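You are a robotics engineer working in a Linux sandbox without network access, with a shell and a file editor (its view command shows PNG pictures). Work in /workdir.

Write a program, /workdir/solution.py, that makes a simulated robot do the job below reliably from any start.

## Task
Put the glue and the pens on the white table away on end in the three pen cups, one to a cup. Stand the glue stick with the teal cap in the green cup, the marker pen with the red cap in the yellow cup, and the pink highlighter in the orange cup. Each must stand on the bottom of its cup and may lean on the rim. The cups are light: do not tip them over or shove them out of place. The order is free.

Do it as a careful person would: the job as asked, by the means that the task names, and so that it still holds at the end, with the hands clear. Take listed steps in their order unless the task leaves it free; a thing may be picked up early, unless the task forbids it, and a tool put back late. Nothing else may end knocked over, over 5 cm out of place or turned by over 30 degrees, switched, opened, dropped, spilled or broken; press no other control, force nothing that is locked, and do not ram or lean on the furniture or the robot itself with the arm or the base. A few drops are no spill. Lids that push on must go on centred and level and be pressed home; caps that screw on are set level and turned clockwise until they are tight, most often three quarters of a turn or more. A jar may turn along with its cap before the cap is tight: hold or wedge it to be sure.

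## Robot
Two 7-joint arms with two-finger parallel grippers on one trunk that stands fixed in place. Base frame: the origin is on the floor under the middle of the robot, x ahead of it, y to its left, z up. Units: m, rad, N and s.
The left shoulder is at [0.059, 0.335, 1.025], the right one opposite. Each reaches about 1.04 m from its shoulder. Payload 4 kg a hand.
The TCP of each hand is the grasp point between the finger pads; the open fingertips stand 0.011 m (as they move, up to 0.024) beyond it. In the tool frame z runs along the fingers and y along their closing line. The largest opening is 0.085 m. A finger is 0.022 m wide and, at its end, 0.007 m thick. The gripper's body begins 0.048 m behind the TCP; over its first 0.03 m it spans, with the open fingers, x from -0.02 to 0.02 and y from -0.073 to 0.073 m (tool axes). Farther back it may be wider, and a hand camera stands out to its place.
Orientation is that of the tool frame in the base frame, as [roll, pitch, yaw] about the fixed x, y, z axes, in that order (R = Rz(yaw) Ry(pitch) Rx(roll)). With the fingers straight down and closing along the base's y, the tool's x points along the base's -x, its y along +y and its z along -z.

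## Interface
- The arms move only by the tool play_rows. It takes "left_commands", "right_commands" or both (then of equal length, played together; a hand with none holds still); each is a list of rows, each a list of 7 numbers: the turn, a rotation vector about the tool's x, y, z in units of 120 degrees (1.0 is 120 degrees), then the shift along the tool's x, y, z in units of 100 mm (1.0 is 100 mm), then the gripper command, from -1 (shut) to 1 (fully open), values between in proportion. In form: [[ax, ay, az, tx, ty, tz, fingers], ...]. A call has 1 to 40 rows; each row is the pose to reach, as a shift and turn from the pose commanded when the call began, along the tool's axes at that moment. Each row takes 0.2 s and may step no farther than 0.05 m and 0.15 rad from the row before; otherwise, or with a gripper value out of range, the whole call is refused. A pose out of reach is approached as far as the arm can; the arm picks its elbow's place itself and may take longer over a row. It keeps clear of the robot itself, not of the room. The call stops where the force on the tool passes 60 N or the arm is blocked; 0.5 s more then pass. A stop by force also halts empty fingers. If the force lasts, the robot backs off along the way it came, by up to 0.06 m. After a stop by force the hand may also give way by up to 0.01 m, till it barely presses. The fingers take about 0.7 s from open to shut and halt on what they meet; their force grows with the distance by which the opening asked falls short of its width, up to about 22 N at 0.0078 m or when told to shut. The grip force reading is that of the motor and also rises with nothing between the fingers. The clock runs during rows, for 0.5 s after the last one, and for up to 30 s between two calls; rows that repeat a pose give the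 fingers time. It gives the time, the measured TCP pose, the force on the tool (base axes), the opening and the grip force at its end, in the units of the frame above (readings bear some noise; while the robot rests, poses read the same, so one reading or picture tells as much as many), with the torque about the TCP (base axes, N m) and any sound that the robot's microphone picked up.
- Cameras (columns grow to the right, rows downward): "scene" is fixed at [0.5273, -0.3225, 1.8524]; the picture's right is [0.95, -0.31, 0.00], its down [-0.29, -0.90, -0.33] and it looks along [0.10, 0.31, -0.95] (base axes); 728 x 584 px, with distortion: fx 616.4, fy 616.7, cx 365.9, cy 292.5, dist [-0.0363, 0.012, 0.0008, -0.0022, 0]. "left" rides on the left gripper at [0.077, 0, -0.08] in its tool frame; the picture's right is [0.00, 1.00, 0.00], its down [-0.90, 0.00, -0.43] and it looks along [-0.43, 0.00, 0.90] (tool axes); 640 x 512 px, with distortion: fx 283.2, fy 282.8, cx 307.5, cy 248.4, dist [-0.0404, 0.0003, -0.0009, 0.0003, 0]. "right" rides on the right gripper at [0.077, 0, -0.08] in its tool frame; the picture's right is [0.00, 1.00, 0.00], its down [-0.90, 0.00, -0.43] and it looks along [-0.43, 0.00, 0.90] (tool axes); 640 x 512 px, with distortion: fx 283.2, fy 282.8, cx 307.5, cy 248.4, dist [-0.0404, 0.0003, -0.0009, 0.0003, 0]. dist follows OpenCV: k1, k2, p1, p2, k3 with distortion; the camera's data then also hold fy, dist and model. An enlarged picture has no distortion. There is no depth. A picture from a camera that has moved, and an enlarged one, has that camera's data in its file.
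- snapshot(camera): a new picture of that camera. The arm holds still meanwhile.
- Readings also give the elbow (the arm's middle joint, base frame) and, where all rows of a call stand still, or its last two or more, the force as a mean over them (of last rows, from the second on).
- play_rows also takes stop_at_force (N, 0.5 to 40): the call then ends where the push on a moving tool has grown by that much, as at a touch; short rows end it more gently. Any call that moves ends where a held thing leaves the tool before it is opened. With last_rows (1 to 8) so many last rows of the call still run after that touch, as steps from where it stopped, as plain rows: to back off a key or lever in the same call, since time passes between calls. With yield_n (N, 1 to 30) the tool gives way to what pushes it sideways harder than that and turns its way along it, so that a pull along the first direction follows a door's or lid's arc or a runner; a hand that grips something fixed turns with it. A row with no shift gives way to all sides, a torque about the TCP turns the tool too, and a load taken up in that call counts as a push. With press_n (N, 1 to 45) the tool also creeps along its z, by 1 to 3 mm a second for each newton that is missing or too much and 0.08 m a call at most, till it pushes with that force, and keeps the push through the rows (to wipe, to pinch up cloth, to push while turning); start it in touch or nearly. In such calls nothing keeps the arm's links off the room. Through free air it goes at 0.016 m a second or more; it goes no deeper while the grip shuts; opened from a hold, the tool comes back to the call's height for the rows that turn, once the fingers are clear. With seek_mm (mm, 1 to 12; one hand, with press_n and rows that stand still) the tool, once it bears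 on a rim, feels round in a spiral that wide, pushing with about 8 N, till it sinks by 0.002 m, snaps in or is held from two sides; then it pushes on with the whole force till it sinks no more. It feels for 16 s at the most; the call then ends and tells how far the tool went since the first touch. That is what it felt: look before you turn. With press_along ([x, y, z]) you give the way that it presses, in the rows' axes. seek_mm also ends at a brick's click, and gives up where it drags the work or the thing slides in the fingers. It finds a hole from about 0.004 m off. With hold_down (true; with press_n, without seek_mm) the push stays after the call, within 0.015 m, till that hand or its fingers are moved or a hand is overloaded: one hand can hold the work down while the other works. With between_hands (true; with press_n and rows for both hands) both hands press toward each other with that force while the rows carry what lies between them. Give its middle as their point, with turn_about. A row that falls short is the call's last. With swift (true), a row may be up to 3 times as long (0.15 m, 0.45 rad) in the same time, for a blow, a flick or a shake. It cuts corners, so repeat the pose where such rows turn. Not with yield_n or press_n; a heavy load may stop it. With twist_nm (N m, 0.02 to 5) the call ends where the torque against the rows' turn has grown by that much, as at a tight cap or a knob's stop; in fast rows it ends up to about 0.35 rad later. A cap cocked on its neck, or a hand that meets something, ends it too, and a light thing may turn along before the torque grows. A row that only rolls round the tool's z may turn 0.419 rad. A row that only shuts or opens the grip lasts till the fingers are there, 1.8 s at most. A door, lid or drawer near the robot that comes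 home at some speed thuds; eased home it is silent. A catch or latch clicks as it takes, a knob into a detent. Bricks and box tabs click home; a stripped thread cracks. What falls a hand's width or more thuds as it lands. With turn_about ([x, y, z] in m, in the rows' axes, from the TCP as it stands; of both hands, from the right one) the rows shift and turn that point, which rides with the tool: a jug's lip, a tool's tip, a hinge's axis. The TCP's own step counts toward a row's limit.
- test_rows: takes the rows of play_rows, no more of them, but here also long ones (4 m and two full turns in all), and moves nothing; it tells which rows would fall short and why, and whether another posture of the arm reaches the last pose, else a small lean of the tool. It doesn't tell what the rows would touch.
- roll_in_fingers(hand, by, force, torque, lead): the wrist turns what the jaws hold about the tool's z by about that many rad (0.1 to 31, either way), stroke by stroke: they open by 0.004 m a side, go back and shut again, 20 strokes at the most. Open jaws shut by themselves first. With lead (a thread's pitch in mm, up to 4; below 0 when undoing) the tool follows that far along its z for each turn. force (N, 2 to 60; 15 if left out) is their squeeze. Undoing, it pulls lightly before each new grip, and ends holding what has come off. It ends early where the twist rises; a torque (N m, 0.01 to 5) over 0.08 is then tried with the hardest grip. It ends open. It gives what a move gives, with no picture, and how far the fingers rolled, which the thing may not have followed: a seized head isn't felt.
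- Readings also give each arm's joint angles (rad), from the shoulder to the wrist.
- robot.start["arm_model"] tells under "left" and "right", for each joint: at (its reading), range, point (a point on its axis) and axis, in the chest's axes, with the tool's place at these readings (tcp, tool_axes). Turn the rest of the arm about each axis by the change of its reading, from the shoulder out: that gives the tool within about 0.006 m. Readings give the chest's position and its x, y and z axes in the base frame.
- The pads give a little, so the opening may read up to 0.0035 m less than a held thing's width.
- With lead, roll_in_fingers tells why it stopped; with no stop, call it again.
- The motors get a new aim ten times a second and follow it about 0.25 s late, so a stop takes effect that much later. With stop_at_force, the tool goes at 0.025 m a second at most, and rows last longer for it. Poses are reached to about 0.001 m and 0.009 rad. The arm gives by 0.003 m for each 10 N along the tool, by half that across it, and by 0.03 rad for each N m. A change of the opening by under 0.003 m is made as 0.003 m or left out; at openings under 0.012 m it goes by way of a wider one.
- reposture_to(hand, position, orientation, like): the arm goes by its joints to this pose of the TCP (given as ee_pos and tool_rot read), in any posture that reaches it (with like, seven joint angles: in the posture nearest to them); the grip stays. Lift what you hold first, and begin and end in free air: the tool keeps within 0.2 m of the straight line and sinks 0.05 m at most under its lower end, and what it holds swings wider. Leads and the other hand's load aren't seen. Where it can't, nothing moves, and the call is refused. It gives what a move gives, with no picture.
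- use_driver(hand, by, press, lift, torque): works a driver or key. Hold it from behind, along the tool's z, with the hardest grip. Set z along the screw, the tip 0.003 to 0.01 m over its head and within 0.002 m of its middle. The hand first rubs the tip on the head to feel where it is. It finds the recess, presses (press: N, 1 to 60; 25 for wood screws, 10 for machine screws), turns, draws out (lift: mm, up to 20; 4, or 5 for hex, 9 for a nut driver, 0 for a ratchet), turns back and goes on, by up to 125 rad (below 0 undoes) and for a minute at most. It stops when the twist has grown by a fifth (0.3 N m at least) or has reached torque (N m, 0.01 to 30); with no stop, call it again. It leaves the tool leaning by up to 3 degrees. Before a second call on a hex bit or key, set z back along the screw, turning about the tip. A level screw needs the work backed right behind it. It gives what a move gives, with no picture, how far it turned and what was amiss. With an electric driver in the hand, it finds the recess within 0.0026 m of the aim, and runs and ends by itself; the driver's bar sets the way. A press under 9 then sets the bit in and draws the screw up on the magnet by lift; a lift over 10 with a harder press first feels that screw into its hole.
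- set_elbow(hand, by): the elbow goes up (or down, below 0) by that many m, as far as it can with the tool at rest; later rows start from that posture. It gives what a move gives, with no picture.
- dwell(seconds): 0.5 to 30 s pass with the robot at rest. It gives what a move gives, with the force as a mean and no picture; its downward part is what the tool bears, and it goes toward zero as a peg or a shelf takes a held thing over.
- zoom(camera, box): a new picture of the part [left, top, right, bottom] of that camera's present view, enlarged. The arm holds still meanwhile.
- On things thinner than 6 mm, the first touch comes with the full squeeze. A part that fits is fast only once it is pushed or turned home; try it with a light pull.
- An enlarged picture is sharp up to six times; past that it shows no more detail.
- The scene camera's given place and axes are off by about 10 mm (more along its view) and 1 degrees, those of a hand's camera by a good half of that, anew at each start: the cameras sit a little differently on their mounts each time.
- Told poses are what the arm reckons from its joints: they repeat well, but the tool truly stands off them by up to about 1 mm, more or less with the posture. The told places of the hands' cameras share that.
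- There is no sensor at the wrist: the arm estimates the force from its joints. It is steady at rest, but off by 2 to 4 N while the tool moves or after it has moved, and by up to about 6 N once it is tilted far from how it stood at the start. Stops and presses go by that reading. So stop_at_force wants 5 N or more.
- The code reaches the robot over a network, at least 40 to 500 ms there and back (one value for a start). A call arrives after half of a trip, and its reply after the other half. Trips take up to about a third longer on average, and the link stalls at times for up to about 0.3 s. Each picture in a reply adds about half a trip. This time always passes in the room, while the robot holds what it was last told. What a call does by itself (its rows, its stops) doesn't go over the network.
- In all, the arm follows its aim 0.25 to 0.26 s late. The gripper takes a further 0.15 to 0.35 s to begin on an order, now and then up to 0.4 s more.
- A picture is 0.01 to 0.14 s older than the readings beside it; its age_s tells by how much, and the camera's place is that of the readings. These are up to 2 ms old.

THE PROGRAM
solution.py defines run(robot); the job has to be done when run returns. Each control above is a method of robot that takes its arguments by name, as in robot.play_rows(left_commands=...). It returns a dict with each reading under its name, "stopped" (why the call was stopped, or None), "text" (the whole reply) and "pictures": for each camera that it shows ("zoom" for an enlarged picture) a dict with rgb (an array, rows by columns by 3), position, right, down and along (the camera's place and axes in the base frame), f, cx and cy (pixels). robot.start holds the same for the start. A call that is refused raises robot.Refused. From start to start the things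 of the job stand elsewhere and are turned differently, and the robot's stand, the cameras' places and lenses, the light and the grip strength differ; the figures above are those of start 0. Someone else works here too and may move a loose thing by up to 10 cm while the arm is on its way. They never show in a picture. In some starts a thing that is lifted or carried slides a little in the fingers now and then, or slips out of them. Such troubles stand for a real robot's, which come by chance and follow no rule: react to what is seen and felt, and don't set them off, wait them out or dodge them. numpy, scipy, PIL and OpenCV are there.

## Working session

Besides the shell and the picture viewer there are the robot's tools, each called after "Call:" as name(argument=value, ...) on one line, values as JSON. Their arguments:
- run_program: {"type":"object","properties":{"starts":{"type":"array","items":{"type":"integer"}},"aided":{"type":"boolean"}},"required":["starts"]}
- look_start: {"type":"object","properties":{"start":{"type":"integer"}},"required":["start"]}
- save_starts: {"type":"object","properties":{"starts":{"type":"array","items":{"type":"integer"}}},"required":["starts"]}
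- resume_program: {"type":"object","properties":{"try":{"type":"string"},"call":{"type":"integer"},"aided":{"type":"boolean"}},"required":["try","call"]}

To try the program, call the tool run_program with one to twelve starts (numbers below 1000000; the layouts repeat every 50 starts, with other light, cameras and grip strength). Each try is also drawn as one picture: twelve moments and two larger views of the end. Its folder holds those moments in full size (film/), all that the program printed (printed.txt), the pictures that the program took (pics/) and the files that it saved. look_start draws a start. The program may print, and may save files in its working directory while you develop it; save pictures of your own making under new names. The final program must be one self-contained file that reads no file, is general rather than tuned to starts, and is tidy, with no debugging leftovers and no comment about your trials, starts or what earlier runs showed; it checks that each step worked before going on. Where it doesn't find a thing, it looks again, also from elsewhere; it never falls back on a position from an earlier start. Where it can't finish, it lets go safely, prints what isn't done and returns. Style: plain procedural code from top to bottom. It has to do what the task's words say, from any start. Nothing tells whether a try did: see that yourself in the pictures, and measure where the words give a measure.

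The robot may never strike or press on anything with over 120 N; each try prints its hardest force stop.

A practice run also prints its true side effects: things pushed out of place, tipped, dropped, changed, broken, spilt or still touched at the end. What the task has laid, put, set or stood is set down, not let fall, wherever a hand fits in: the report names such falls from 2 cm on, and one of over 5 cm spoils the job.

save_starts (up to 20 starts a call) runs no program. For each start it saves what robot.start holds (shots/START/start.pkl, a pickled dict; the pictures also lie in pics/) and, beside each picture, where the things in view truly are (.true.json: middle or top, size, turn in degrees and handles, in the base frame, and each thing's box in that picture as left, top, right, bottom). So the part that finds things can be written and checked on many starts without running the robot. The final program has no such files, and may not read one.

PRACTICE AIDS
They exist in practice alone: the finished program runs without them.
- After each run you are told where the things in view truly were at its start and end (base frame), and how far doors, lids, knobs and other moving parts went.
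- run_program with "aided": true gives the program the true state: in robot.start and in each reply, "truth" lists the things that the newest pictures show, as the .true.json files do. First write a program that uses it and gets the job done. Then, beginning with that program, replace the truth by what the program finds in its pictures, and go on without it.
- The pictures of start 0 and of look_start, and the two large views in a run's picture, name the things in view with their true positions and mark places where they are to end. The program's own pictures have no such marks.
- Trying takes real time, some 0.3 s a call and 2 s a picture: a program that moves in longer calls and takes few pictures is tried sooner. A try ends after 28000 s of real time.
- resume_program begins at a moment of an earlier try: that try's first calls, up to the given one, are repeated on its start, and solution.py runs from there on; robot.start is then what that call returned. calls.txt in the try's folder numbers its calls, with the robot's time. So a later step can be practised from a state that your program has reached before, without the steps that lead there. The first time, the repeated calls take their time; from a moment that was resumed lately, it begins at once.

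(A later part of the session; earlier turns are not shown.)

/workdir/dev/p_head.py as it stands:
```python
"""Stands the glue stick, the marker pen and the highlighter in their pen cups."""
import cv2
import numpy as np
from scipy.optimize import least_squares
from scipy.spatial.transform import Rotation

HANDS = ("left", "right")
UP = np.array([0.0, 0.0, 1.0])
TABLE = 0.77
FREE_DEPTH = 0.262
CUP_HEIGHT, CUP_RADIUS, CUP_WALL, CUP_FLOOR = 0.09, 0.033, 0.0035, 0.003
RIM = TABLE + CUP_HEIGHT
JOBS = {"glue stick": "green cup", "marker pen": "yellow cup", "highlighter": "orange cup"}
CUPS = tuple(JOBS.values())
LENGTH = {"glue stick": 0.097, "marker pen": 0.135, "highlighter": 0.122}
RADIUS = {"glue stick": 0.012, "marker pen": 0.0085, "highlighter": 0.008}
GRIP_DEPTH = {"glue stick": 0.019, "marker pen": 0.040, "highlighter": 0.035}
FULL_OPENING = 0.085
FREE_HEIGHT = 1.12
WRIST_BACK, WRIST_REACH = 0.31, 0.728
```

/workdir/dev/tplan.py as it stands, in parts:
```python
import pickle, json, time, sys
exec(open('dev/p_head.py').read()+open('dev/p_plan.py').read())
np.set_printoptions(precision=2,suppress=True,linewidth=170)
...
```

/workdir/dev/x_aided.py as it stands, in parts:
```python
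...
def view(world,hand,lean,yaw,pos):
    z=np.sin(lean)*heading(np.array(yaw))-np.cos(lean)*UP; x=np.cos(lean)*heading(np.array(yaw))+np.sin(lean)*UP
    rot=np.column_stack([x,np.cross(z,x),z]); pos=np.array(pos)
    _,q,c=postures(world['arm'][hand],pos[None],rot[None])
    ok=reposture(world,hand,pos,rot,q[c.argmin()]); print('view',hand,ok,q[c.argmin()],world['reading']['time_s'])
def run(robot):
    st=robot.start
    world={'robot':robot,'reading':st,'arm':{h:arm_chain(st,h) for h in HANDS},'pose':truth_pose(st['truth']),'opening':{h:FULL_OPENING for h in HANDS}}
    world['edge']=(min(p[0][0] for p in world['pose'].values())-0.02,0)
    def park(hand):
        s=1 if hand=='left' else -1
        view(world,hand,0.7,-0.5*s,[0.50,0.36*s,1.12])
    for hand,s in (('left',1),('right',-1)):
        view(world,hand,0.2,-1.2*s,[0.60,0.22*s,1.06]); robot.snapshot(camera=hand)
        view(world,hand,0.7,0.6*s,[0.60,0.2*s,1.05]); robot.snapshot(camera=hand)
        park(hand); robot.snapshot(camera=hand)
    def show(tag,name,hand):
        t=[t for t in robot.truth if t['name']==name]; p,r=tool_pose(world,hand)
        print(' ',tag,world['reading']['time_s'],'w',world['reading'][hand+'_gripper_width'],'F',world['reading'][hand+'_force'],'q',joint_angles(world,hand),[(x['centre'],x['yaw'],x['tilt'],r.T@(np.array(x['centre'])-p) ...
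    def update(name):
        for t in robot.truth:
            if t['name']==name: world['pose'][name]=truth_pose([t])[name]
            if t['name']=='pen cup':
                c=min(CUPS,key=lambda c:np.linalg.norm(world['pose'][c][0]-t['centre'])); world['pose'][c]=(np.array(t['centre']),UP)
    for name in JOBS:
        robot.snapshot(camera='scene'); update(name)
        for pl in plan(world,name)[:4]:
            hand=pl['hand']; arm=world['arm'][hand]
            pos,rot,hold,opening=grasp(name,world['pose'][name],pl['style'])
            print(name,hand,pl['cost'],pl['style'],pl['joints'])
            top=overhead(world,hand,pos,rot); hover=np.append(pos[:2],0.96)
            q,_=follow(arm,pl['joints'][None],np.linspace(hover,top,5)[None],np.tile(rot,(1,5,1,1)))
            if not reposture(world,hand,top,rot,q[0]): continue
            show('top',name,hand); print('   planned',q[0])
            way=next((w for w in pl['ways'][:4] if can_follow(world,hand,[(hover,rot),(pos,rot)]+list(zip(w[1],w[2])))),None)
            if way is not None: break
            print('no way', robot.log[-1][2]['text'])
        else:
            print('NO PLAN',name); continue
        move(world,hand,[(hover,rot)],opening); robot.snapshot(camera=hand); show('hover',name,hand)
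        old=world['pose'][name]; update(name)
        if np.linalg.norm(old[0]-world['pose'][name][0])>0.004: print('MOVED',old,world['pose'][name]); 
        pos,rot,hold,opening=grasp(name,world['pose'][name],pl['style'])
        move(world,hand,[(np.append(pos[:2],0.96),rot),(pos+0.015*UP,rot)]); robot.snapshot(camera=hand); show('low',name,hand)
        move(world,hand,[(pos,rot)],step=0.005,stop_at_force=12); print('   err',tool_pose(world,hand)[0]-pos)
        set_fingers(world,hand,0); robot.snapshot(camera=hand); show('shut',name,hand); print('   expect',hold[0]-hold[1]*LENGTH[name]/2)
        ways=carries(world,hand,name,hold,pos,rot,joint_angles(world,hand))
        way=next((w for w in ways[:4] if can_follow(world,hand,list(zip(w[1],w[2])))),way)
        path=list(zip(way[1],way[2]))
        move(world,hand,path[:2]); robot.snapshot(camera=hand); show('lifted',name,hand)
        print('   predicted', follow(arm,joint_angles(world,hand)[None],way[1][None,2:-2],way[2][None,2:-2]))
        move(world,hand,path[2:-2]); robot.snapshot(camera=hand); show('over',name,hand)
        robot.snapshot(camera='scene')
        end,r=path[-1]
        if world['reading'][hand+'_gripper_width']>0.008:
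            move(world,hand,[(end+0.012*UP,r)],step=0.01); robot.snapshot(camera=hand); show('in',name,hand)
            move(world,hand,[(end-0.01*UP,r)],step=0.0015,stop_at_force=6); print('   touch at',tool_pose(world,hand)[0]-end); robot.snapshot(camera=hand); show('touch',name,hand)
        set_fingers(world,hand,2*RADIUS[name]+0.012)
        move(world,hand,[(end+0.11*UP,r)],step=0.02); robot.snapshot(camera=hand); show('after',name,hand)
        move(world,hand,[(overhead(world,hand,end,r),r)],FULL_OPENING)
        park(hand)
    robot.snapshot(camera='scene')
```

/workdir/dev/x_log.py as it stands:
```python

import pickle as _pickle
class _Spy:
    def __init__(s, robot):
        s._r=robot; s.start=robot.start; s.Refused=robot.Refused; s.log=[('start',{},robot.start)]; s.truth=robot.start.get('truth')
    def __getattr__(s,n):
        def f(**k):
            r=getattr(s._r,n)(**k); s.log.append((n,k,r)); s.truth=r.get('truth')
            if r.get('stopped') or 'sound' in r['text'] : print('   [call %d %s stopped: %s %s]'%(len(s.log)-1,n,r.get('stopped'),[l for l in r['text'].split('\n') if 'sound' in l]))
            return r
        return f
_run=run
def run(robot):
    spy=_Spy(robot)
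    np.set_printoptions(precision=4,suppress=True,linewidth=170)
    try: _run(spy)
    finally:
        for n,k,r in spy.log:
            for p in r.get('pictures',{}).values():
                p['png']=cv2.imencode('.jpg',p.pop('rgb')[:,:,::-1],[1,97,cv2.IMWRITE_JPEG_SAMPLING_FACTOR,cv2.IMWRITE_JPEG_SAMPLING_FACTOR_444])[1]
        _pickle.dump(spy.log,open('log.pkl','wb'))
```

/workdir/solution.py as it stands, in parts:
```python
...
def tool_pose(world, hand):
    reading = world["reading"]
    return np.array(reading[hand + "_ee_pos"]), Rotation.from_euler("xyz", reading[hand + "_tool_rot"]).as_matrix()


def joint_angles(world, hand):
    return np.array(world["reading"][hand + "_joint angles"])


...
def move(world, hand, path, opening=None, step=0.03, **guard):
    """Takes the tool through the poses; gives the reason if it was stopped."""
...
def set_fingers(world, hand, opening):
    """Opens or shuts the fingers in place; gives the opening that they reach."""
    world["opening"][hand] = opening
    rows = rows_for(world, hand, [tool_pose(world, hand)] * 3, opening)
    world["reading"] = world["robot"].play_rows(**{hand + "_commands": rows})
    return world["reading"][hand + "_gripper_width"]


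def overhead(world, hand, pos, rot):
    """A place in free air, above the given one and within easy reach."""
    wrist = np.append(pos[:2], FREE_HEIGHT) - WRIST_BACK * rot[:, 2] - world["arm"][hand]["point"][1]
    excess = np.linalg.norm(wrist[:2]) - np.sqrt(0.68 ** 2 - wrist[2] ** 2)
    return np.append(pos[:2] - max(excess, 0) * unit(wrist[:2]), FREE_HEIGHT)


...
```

```bash
cd /workdir; cut -c1-330 runs/004_start0/printed.txt | head -34
```

```text
view left True [ 0.0839  0.5161 -0.0271  1.1438 -0.1666  1.3913  1.1155] 4.8
view left True [ 0.6855  0.3881  0.1635  1.6032  0.7116  0.9614 -1.5055] 13.6
view left True [-0.5305 -0.0171 -0.0818  1.8755 -0.6973  0.9559  1.267 ] 22.8
view right True [ 0.0839  0.516  -0.0276  1.1442 -0.1665  1.3911  1.1151] 28.3
view right True [ 0.6863  0.3884  0.1637  1.6034  0.7114  0.9616 -1.5061] 37.1
view right True [-0.53   -0.0174 -0.0818  1.8759 -0.6975  0.9557  1.2668] 46.3
glue stick left 0.3674716587638549 (1, np.float64(1.3962634015954636), -1, np.float64(5.934119456780721)) [ 0.2289  0.9759 -0.0061  0.8636 -0.0167  1.1286  0.123 ]
  top 52.6 w 0.0853 F [0.5, 0.6, 2.5] q [ 0.225  0.597 -0.012  0.81  -0.012  1.559  0.117] [([0.747, 0.16, 0.818], 164.0, 0, array([ 0.0512, -0.0109,  0.3159]))]
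   planned [ 0.2246  0.6001 -0.0115  0.8032 -0.0135  1.5648  0.1144]
  hover 55.3 w 0.0604 F [0.0, 0.2, -0.3] q [ 0.23   0.932 -0.005  0.675 -0.016  1.363  0.12 ] [([0.747, 0.16, 0.818], 164.0, 0, array([-0.0211,  0.0001,  0.14  ]))]
  low 57.3 w 0.0604 F [0.9, 2.1, 1.1] q [ 0.229  0.965 -0.009  0.836 -0.012  1.169  0.122] [([0.747, 0.16, 0.818], 164.0, 0, array([-0.0091,  0.0001,  0.0695]))]
   err [ 0.0003 -0.0001  0.0001]
  shut 61.3 w 0.0248 F [0.8, 1.3, 0.7] q [ 0.223  0.977 -0.012  0.859 -0.019  1.134  0.119] [([0.747, 0.16, 0.819], 164.0, 0, array([-0.0066, -0.    ,  0.0532]))]
   expect [-0.0067  0.      0.0544]
  lifted 64.0 w 0.0248 F [1.6, 1.1, 0.0] q [ 0.232  0.929 -0.007  0.574 -0.014  1.466  0.117] [([0.746, 0.159, 0.94], 164.0, 0, array([-0.0063,  0.0001,  0.053 ]))]
   predicted (array([[-0.1597,  0.6588, -0.0362,  1.1047, -0.0563,  1.2211,  0.4621]]), array([0.0007]))
  over 68.0 w 0.0248 F [0.5, 0.1, 0.1] q [-0.162  0.66  -0.04   1.103 -0.054  1.222  0.464] [([0.675, 0.392, 0.939], 166.0, 0, array([-0.0069, -0.0009,  0.0537]))]
  in 71.7 w 0.0248 F [-0.2, 0.6, 0.6] q [-0.168  0.745 -0.045  1.293 -0.054  0.946  0.482] [([0.674, 0.392, 0.834], 166.0, 0, array([-0.0067, -0.0003,  0.0537]))]
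   [call 31 play_rows stopped: stopped in row 13 (left hand): the force on the tool changed by as much as was asked; the commanded pose now lies on the row's line, as far along as the tool got []]
   touch at [-0.0001  0.0003  0.0004]
  touch 75.3 w 0.0248 F [0.4, 0.9, 0.6] q [-0.164  0.759 -0.044  1.307 -0.056  0.92   0.475] [([0.674, 0.392, 0.823], 166.0, 0, array([-0.0066, -0.0006,  0.0533]))]
  after 79.4 w 0.0364 F [-1.1, 1.3, -0.3] q [-0.162  0.661 -0.044  1.127 -0.051  1.197  0.463] [([0.673, 0.393, 0.822], 168.0, 0, array([-0.0261, -0.0016,  0.1605]))]
view left True [-0.5305 -0.0171 -0.0818  1.8755 -0.6973  0.9559  1.267 ] 85.1
marker pen left 1.0492766834907337 (-1, np.float64(0.7853981633974483), 1, np.float64(0.0)) [ 0.5969  0.8865  0.018   1.7472  1.8568  0.4768 -2.4283]
  top 94.7 w 0.0853 F [-1.2, 2.3, -0.2] q [ 0.476  0.429 -0.171  1.372  0.775  0.848 -1.093] [([0.728, 0.093, 0.779], -174.0, 0, array([-0.2054, -0.0005,  0.2779]))]
   planned [ 0.4568  0.433  -0.2003  1.3673  0.7876  0.858  -1.0992]
  hover 96.8 w 0.0416 F [0.1, 2.0, 0.5] q [ 0.621  0.588  0.054  1.653  1.077  0.503 -1.562] [([0.728, 0.093, 0.779], -174.0, 0, array([-0.0894,  0.0005,  0.1647]))]
  low 99.5 w 0.0416 F [1.7, 1.6, -0.1] q [ 0.756  0.864  0.262  1.754  1.785  0.314 -2.452] [([0.769, 0.152, 0.78], 174.0, 36, array([ 0.0469, -0.0544,  0.0931]))]
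   err [0.     0.0004 0.    ]
  shut 103.5 w 0.0 F [1.8, 0.4, 1.3] q [ 0.733  0.894  0.229  1.754  1.871  0.344 -2.534] [([0.769, 0.152, 0.78], 174.0, 36, array([ 0.058 , -0.0539,  0.0824]))]
   expect [ 0.024  -0.      0.0498]
  lifted 105.7 w 0.0 F [0.2, 2.0, 0.4] q [ 0.648  0.653  0.101  1.707  1.262  0.424 -1.782] [([0.769, 0.152, 0.78], 174.0, 36, array([-0.0266, -0.0542,  0.1668]))]
   predicted (array([[-0.093 ,  0.9975, -0.7513,  0.8495, -0.0895,  1.0438, -1.9969]]), array([0.2846]))
  over 112.8 w 0.0 F [-0.5, 0.9, 1.0] q [-0.089  0.993 -0.742  0.852 -0.096  1.042 -1.998] [([0.769, 0.152, 0.78], 174.0, 36, array([0.2522, 0.0634, 0.0728]))]
```

View /workdir/runs/004_start0/film.png

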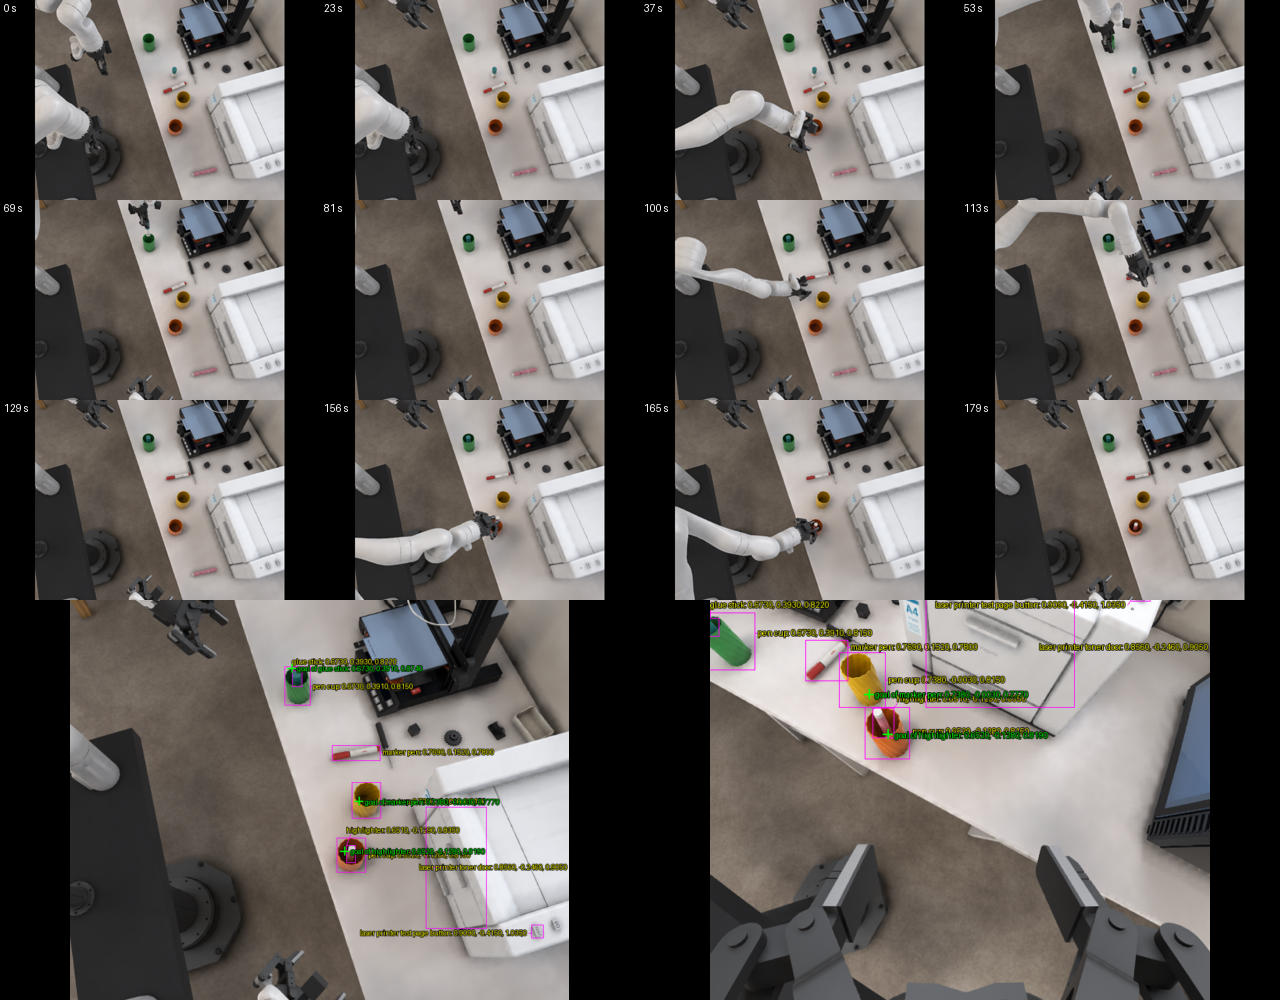

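```bash
cd /workdir; cat > dev/sheet.py <<'E'
import pickle,cv2,numpy as np,sys
def load(run):
    L=pickle.load(open(f'{run}/log.pkl','rb'))
    for n,k,r in L:
        for p in r.get('pictures',{}).values():
            if 'png' in p: p['rgb']=cv2.imdecode(p.pop('png'),1)[:,:,::-1].copy()
    return L
def sheet(ims,out,cols=4,w=480):
    h=int(w*0.8); T=[]
    for lab,im in ims:
        im=cv2.resize(im[:,:,::-1],(w,h),interpolation=cv2.INTER_AREA); cv2.putText(im,lab,(4,16),0,0.55,(255,0,255),2); T.append(im)
    while len(T)%cols: T.append(T[0]*0)
    cv2.imwrite(out,np.vstack([np.hstack(T[i:i+cols]) for i in range(0,len(T),cols)]))
if __name__=='__main__':
    L=load(sys.argv[1]); ims=[(f'{i} {c}',p['rgb']) for i,(n,k,r) in enumerate(L) for c,p in r.get('pictures',{}).items()]
    print([l for l,_ in ims])
    if len(sys.argv)>2:
        sel=sys.argv[2:]
        if '-' in sel[0]: a,b=map(int,sel[0].split('-')); sel=[str(i) for i in range(a,b+1)]
        ims=[x for x in ims if x[0].split()[0] in sel]
    sheet(ims,'dev/v1.png',cols=4 if len(ims)>6 else 3 if len(ims)>4 else 2,w=440 if len(ims)>6 else 560)
E
python3 dev/sheet.py runs/004_start0 2 4 6 8 10 12 18 20 23 26 28 30 32 35 41 43 66 68 71 74 76 78 81 | tail -1
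```

```text
['0 scene', '0 right', '0 left', '2 left', '4 left', '6 left', '8 right', '10 right', '12 right', '13 scene', '17 left', '19 left', '22 left', '25 left', '27 left', '28 scene', '30 left', '32 left', '35 left', '38 scene', '42 left', '44 left', '47 left', '50 left', '52 left', '53 scene', '56 left', '59 scene', '63 right', '65 right', '68 right', '71 right', '73 right', '74 scene', '76 right', '78 right', '81 right', '84 scene']
```

View /workdir/dev/v1.png

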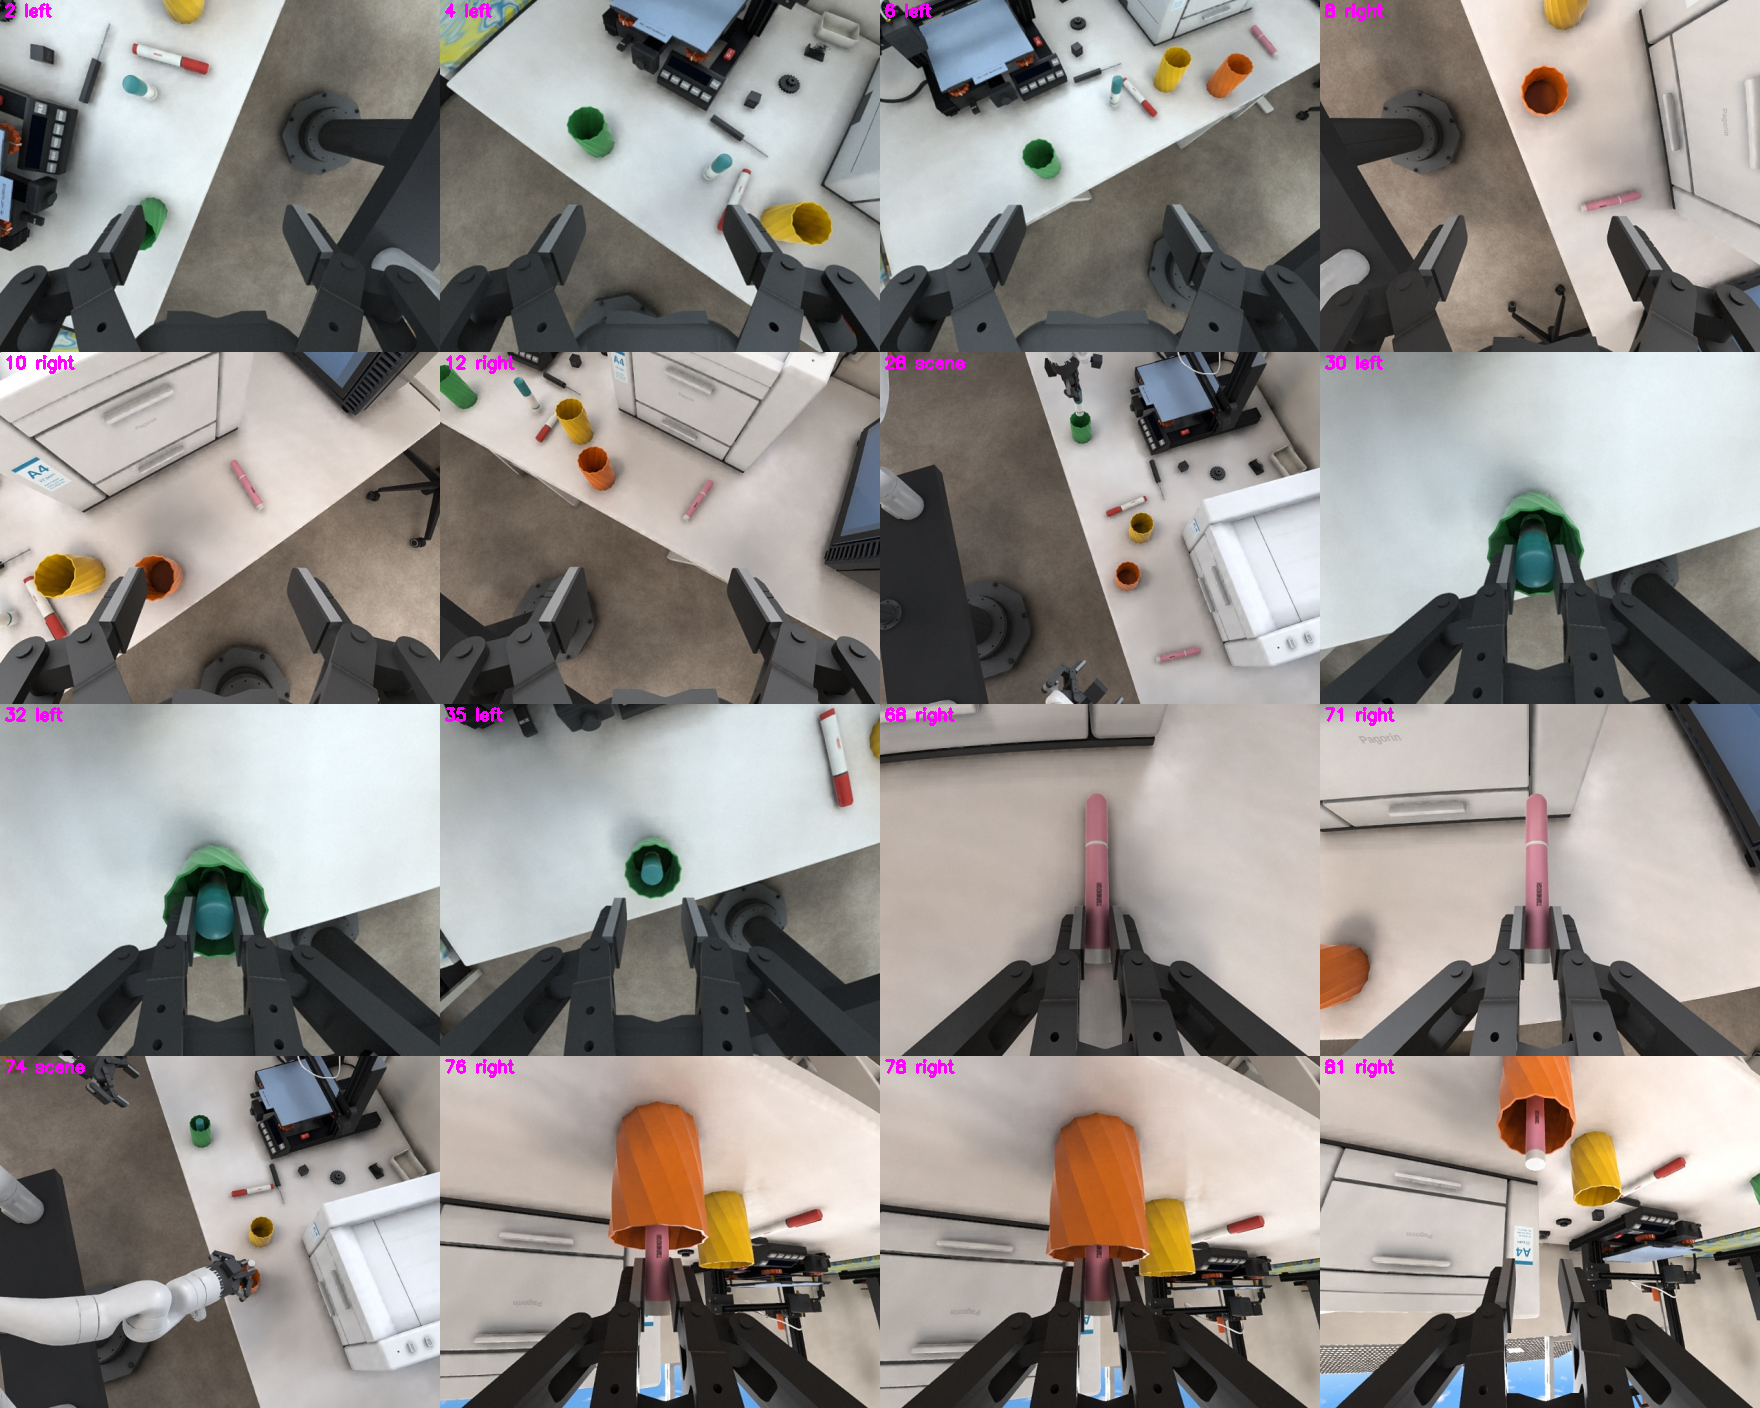

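```bash
cd /workdir; python3 - <<'E'
s=open('dev/x_aided.py').read()
s=s.replace("""        view(world,hand,0.2,-1.2*s,[0.60,0.22*s,1.06]); robot.snapshot(camera=hand)
        view(world,hand,0.7,0.6*s,[0.60,0.2*s,1.05]); robot.snapshot(camera=hand)
""","""        view(world,hand,0.2,-1.2*s,[0.66,0.38*s,1.07]); robot.snapshot(camera=hand)
        view(world,hand,0.9,0.7*s,[0.60,0.05*s,1.04]); robot.snapshot(camera=hand)
""")
s=s.replace("""    for name in JOBS:
        robot.snapshot""","""    todo=list(JOBS); n=0
    while todo and n<7:
        n+=1; name=todo[0]
        robot.snapshot""")
s=s.replace("print('NO PLAN',name); continue","print('NO PLAN',name); todo=todo[1:]+todo[:1]; continue")
s=s.replace("""        move(world,hand,[(pos,rot)],step=0.005""","""        old=world['pose'][name]; update(name)
        if np.linalg.norm(old[0]-world['pose'][name][0])>0.004 or not any(t['name']==name for t in robot.truth):
            print('MOVED',old,world['pose'][name]); move(world,hand,[(hover,rot),(top,rot)],FULL_OPENING); park(hand); continue
        move(world,hand,[(pos,rot)],step=0.005""")
s=s.replace("""        move(world,hand,path[:2]); robot.snapshot(camera=hand); show('lifted',name,hand)
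""","""        def lost():
            if world['reading'][hand+'_gripper_width']>0.008 and not world['reading']['stopped']: return False
            print('LOST',world['reading']['text'][:300]); p,r=tool_pose(world,hand); move(world,hand,[(p+0.05*UP,r),(overhead(world,hand,p,r),r)],FULL_OPENING); park(hand); return True
        move(world,hand,path[:2]); robot.snapshot(camera=hand); show('lifted',name,hand)
        if lost(): continue
""")
s=s.replace("""        robot.snapshot(camera='scene')
        end,r=path[-1]
""","""        if lost(): continue
        old=world['pose'][JOBS[name]][0]; robot.snapshot(camera='scene'); update('')
        end,r=path[-1]
        if np.linalg.norm(old-world['pose'][JOBS[name]][0])>0.004:
            d=world['pose'][JOBS[name]][0]-old; print('CUP MOVED',d); end=end+d; move(world,hand,[(path[-3][0]+d,r)])
        todo.pop(0)
""")
s=s.replace("set_fingers(world,hand,2*RADIUS[name]+0.012)","set_fingers(world,hand,2*RADIUS[name]+0.008)")
s=s.replace("""robot.snapshot(camera=hand); show('in',name,hand)""","""robot.snapshot(camera=hand); show('in',name,hand); print('    cups',[t['centre'] for t in robot.truth if t['name']=='pen cup'])""")
s=s.replace("""        print('   predicted'""","""        if 0: print('   predicted'""")
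s=s.replace(",'F',world['reading'][hand+'_force'],'q',joint_angles(world,hand)",",'q',joint_angles(world,hand)[4:]")
open('dev/x_aided.py','w').write(s)
h=open('dev/p_head.py').read()
h=h.replace('0.0035, 0.003','0.0035, 0.004').replace('"glue stick": 0.019','"glue stick": 0.017').replace('"glue stick": 0.012,','"glue stick": 0.0124,')
open('dev/p_head.py','w').write(h)
E
cat dev/p_head.py dev/p_plan.py dev/p_move.py dev/x_aided.py dev/x_log.py > solution.py
```

```text
(no output)
```

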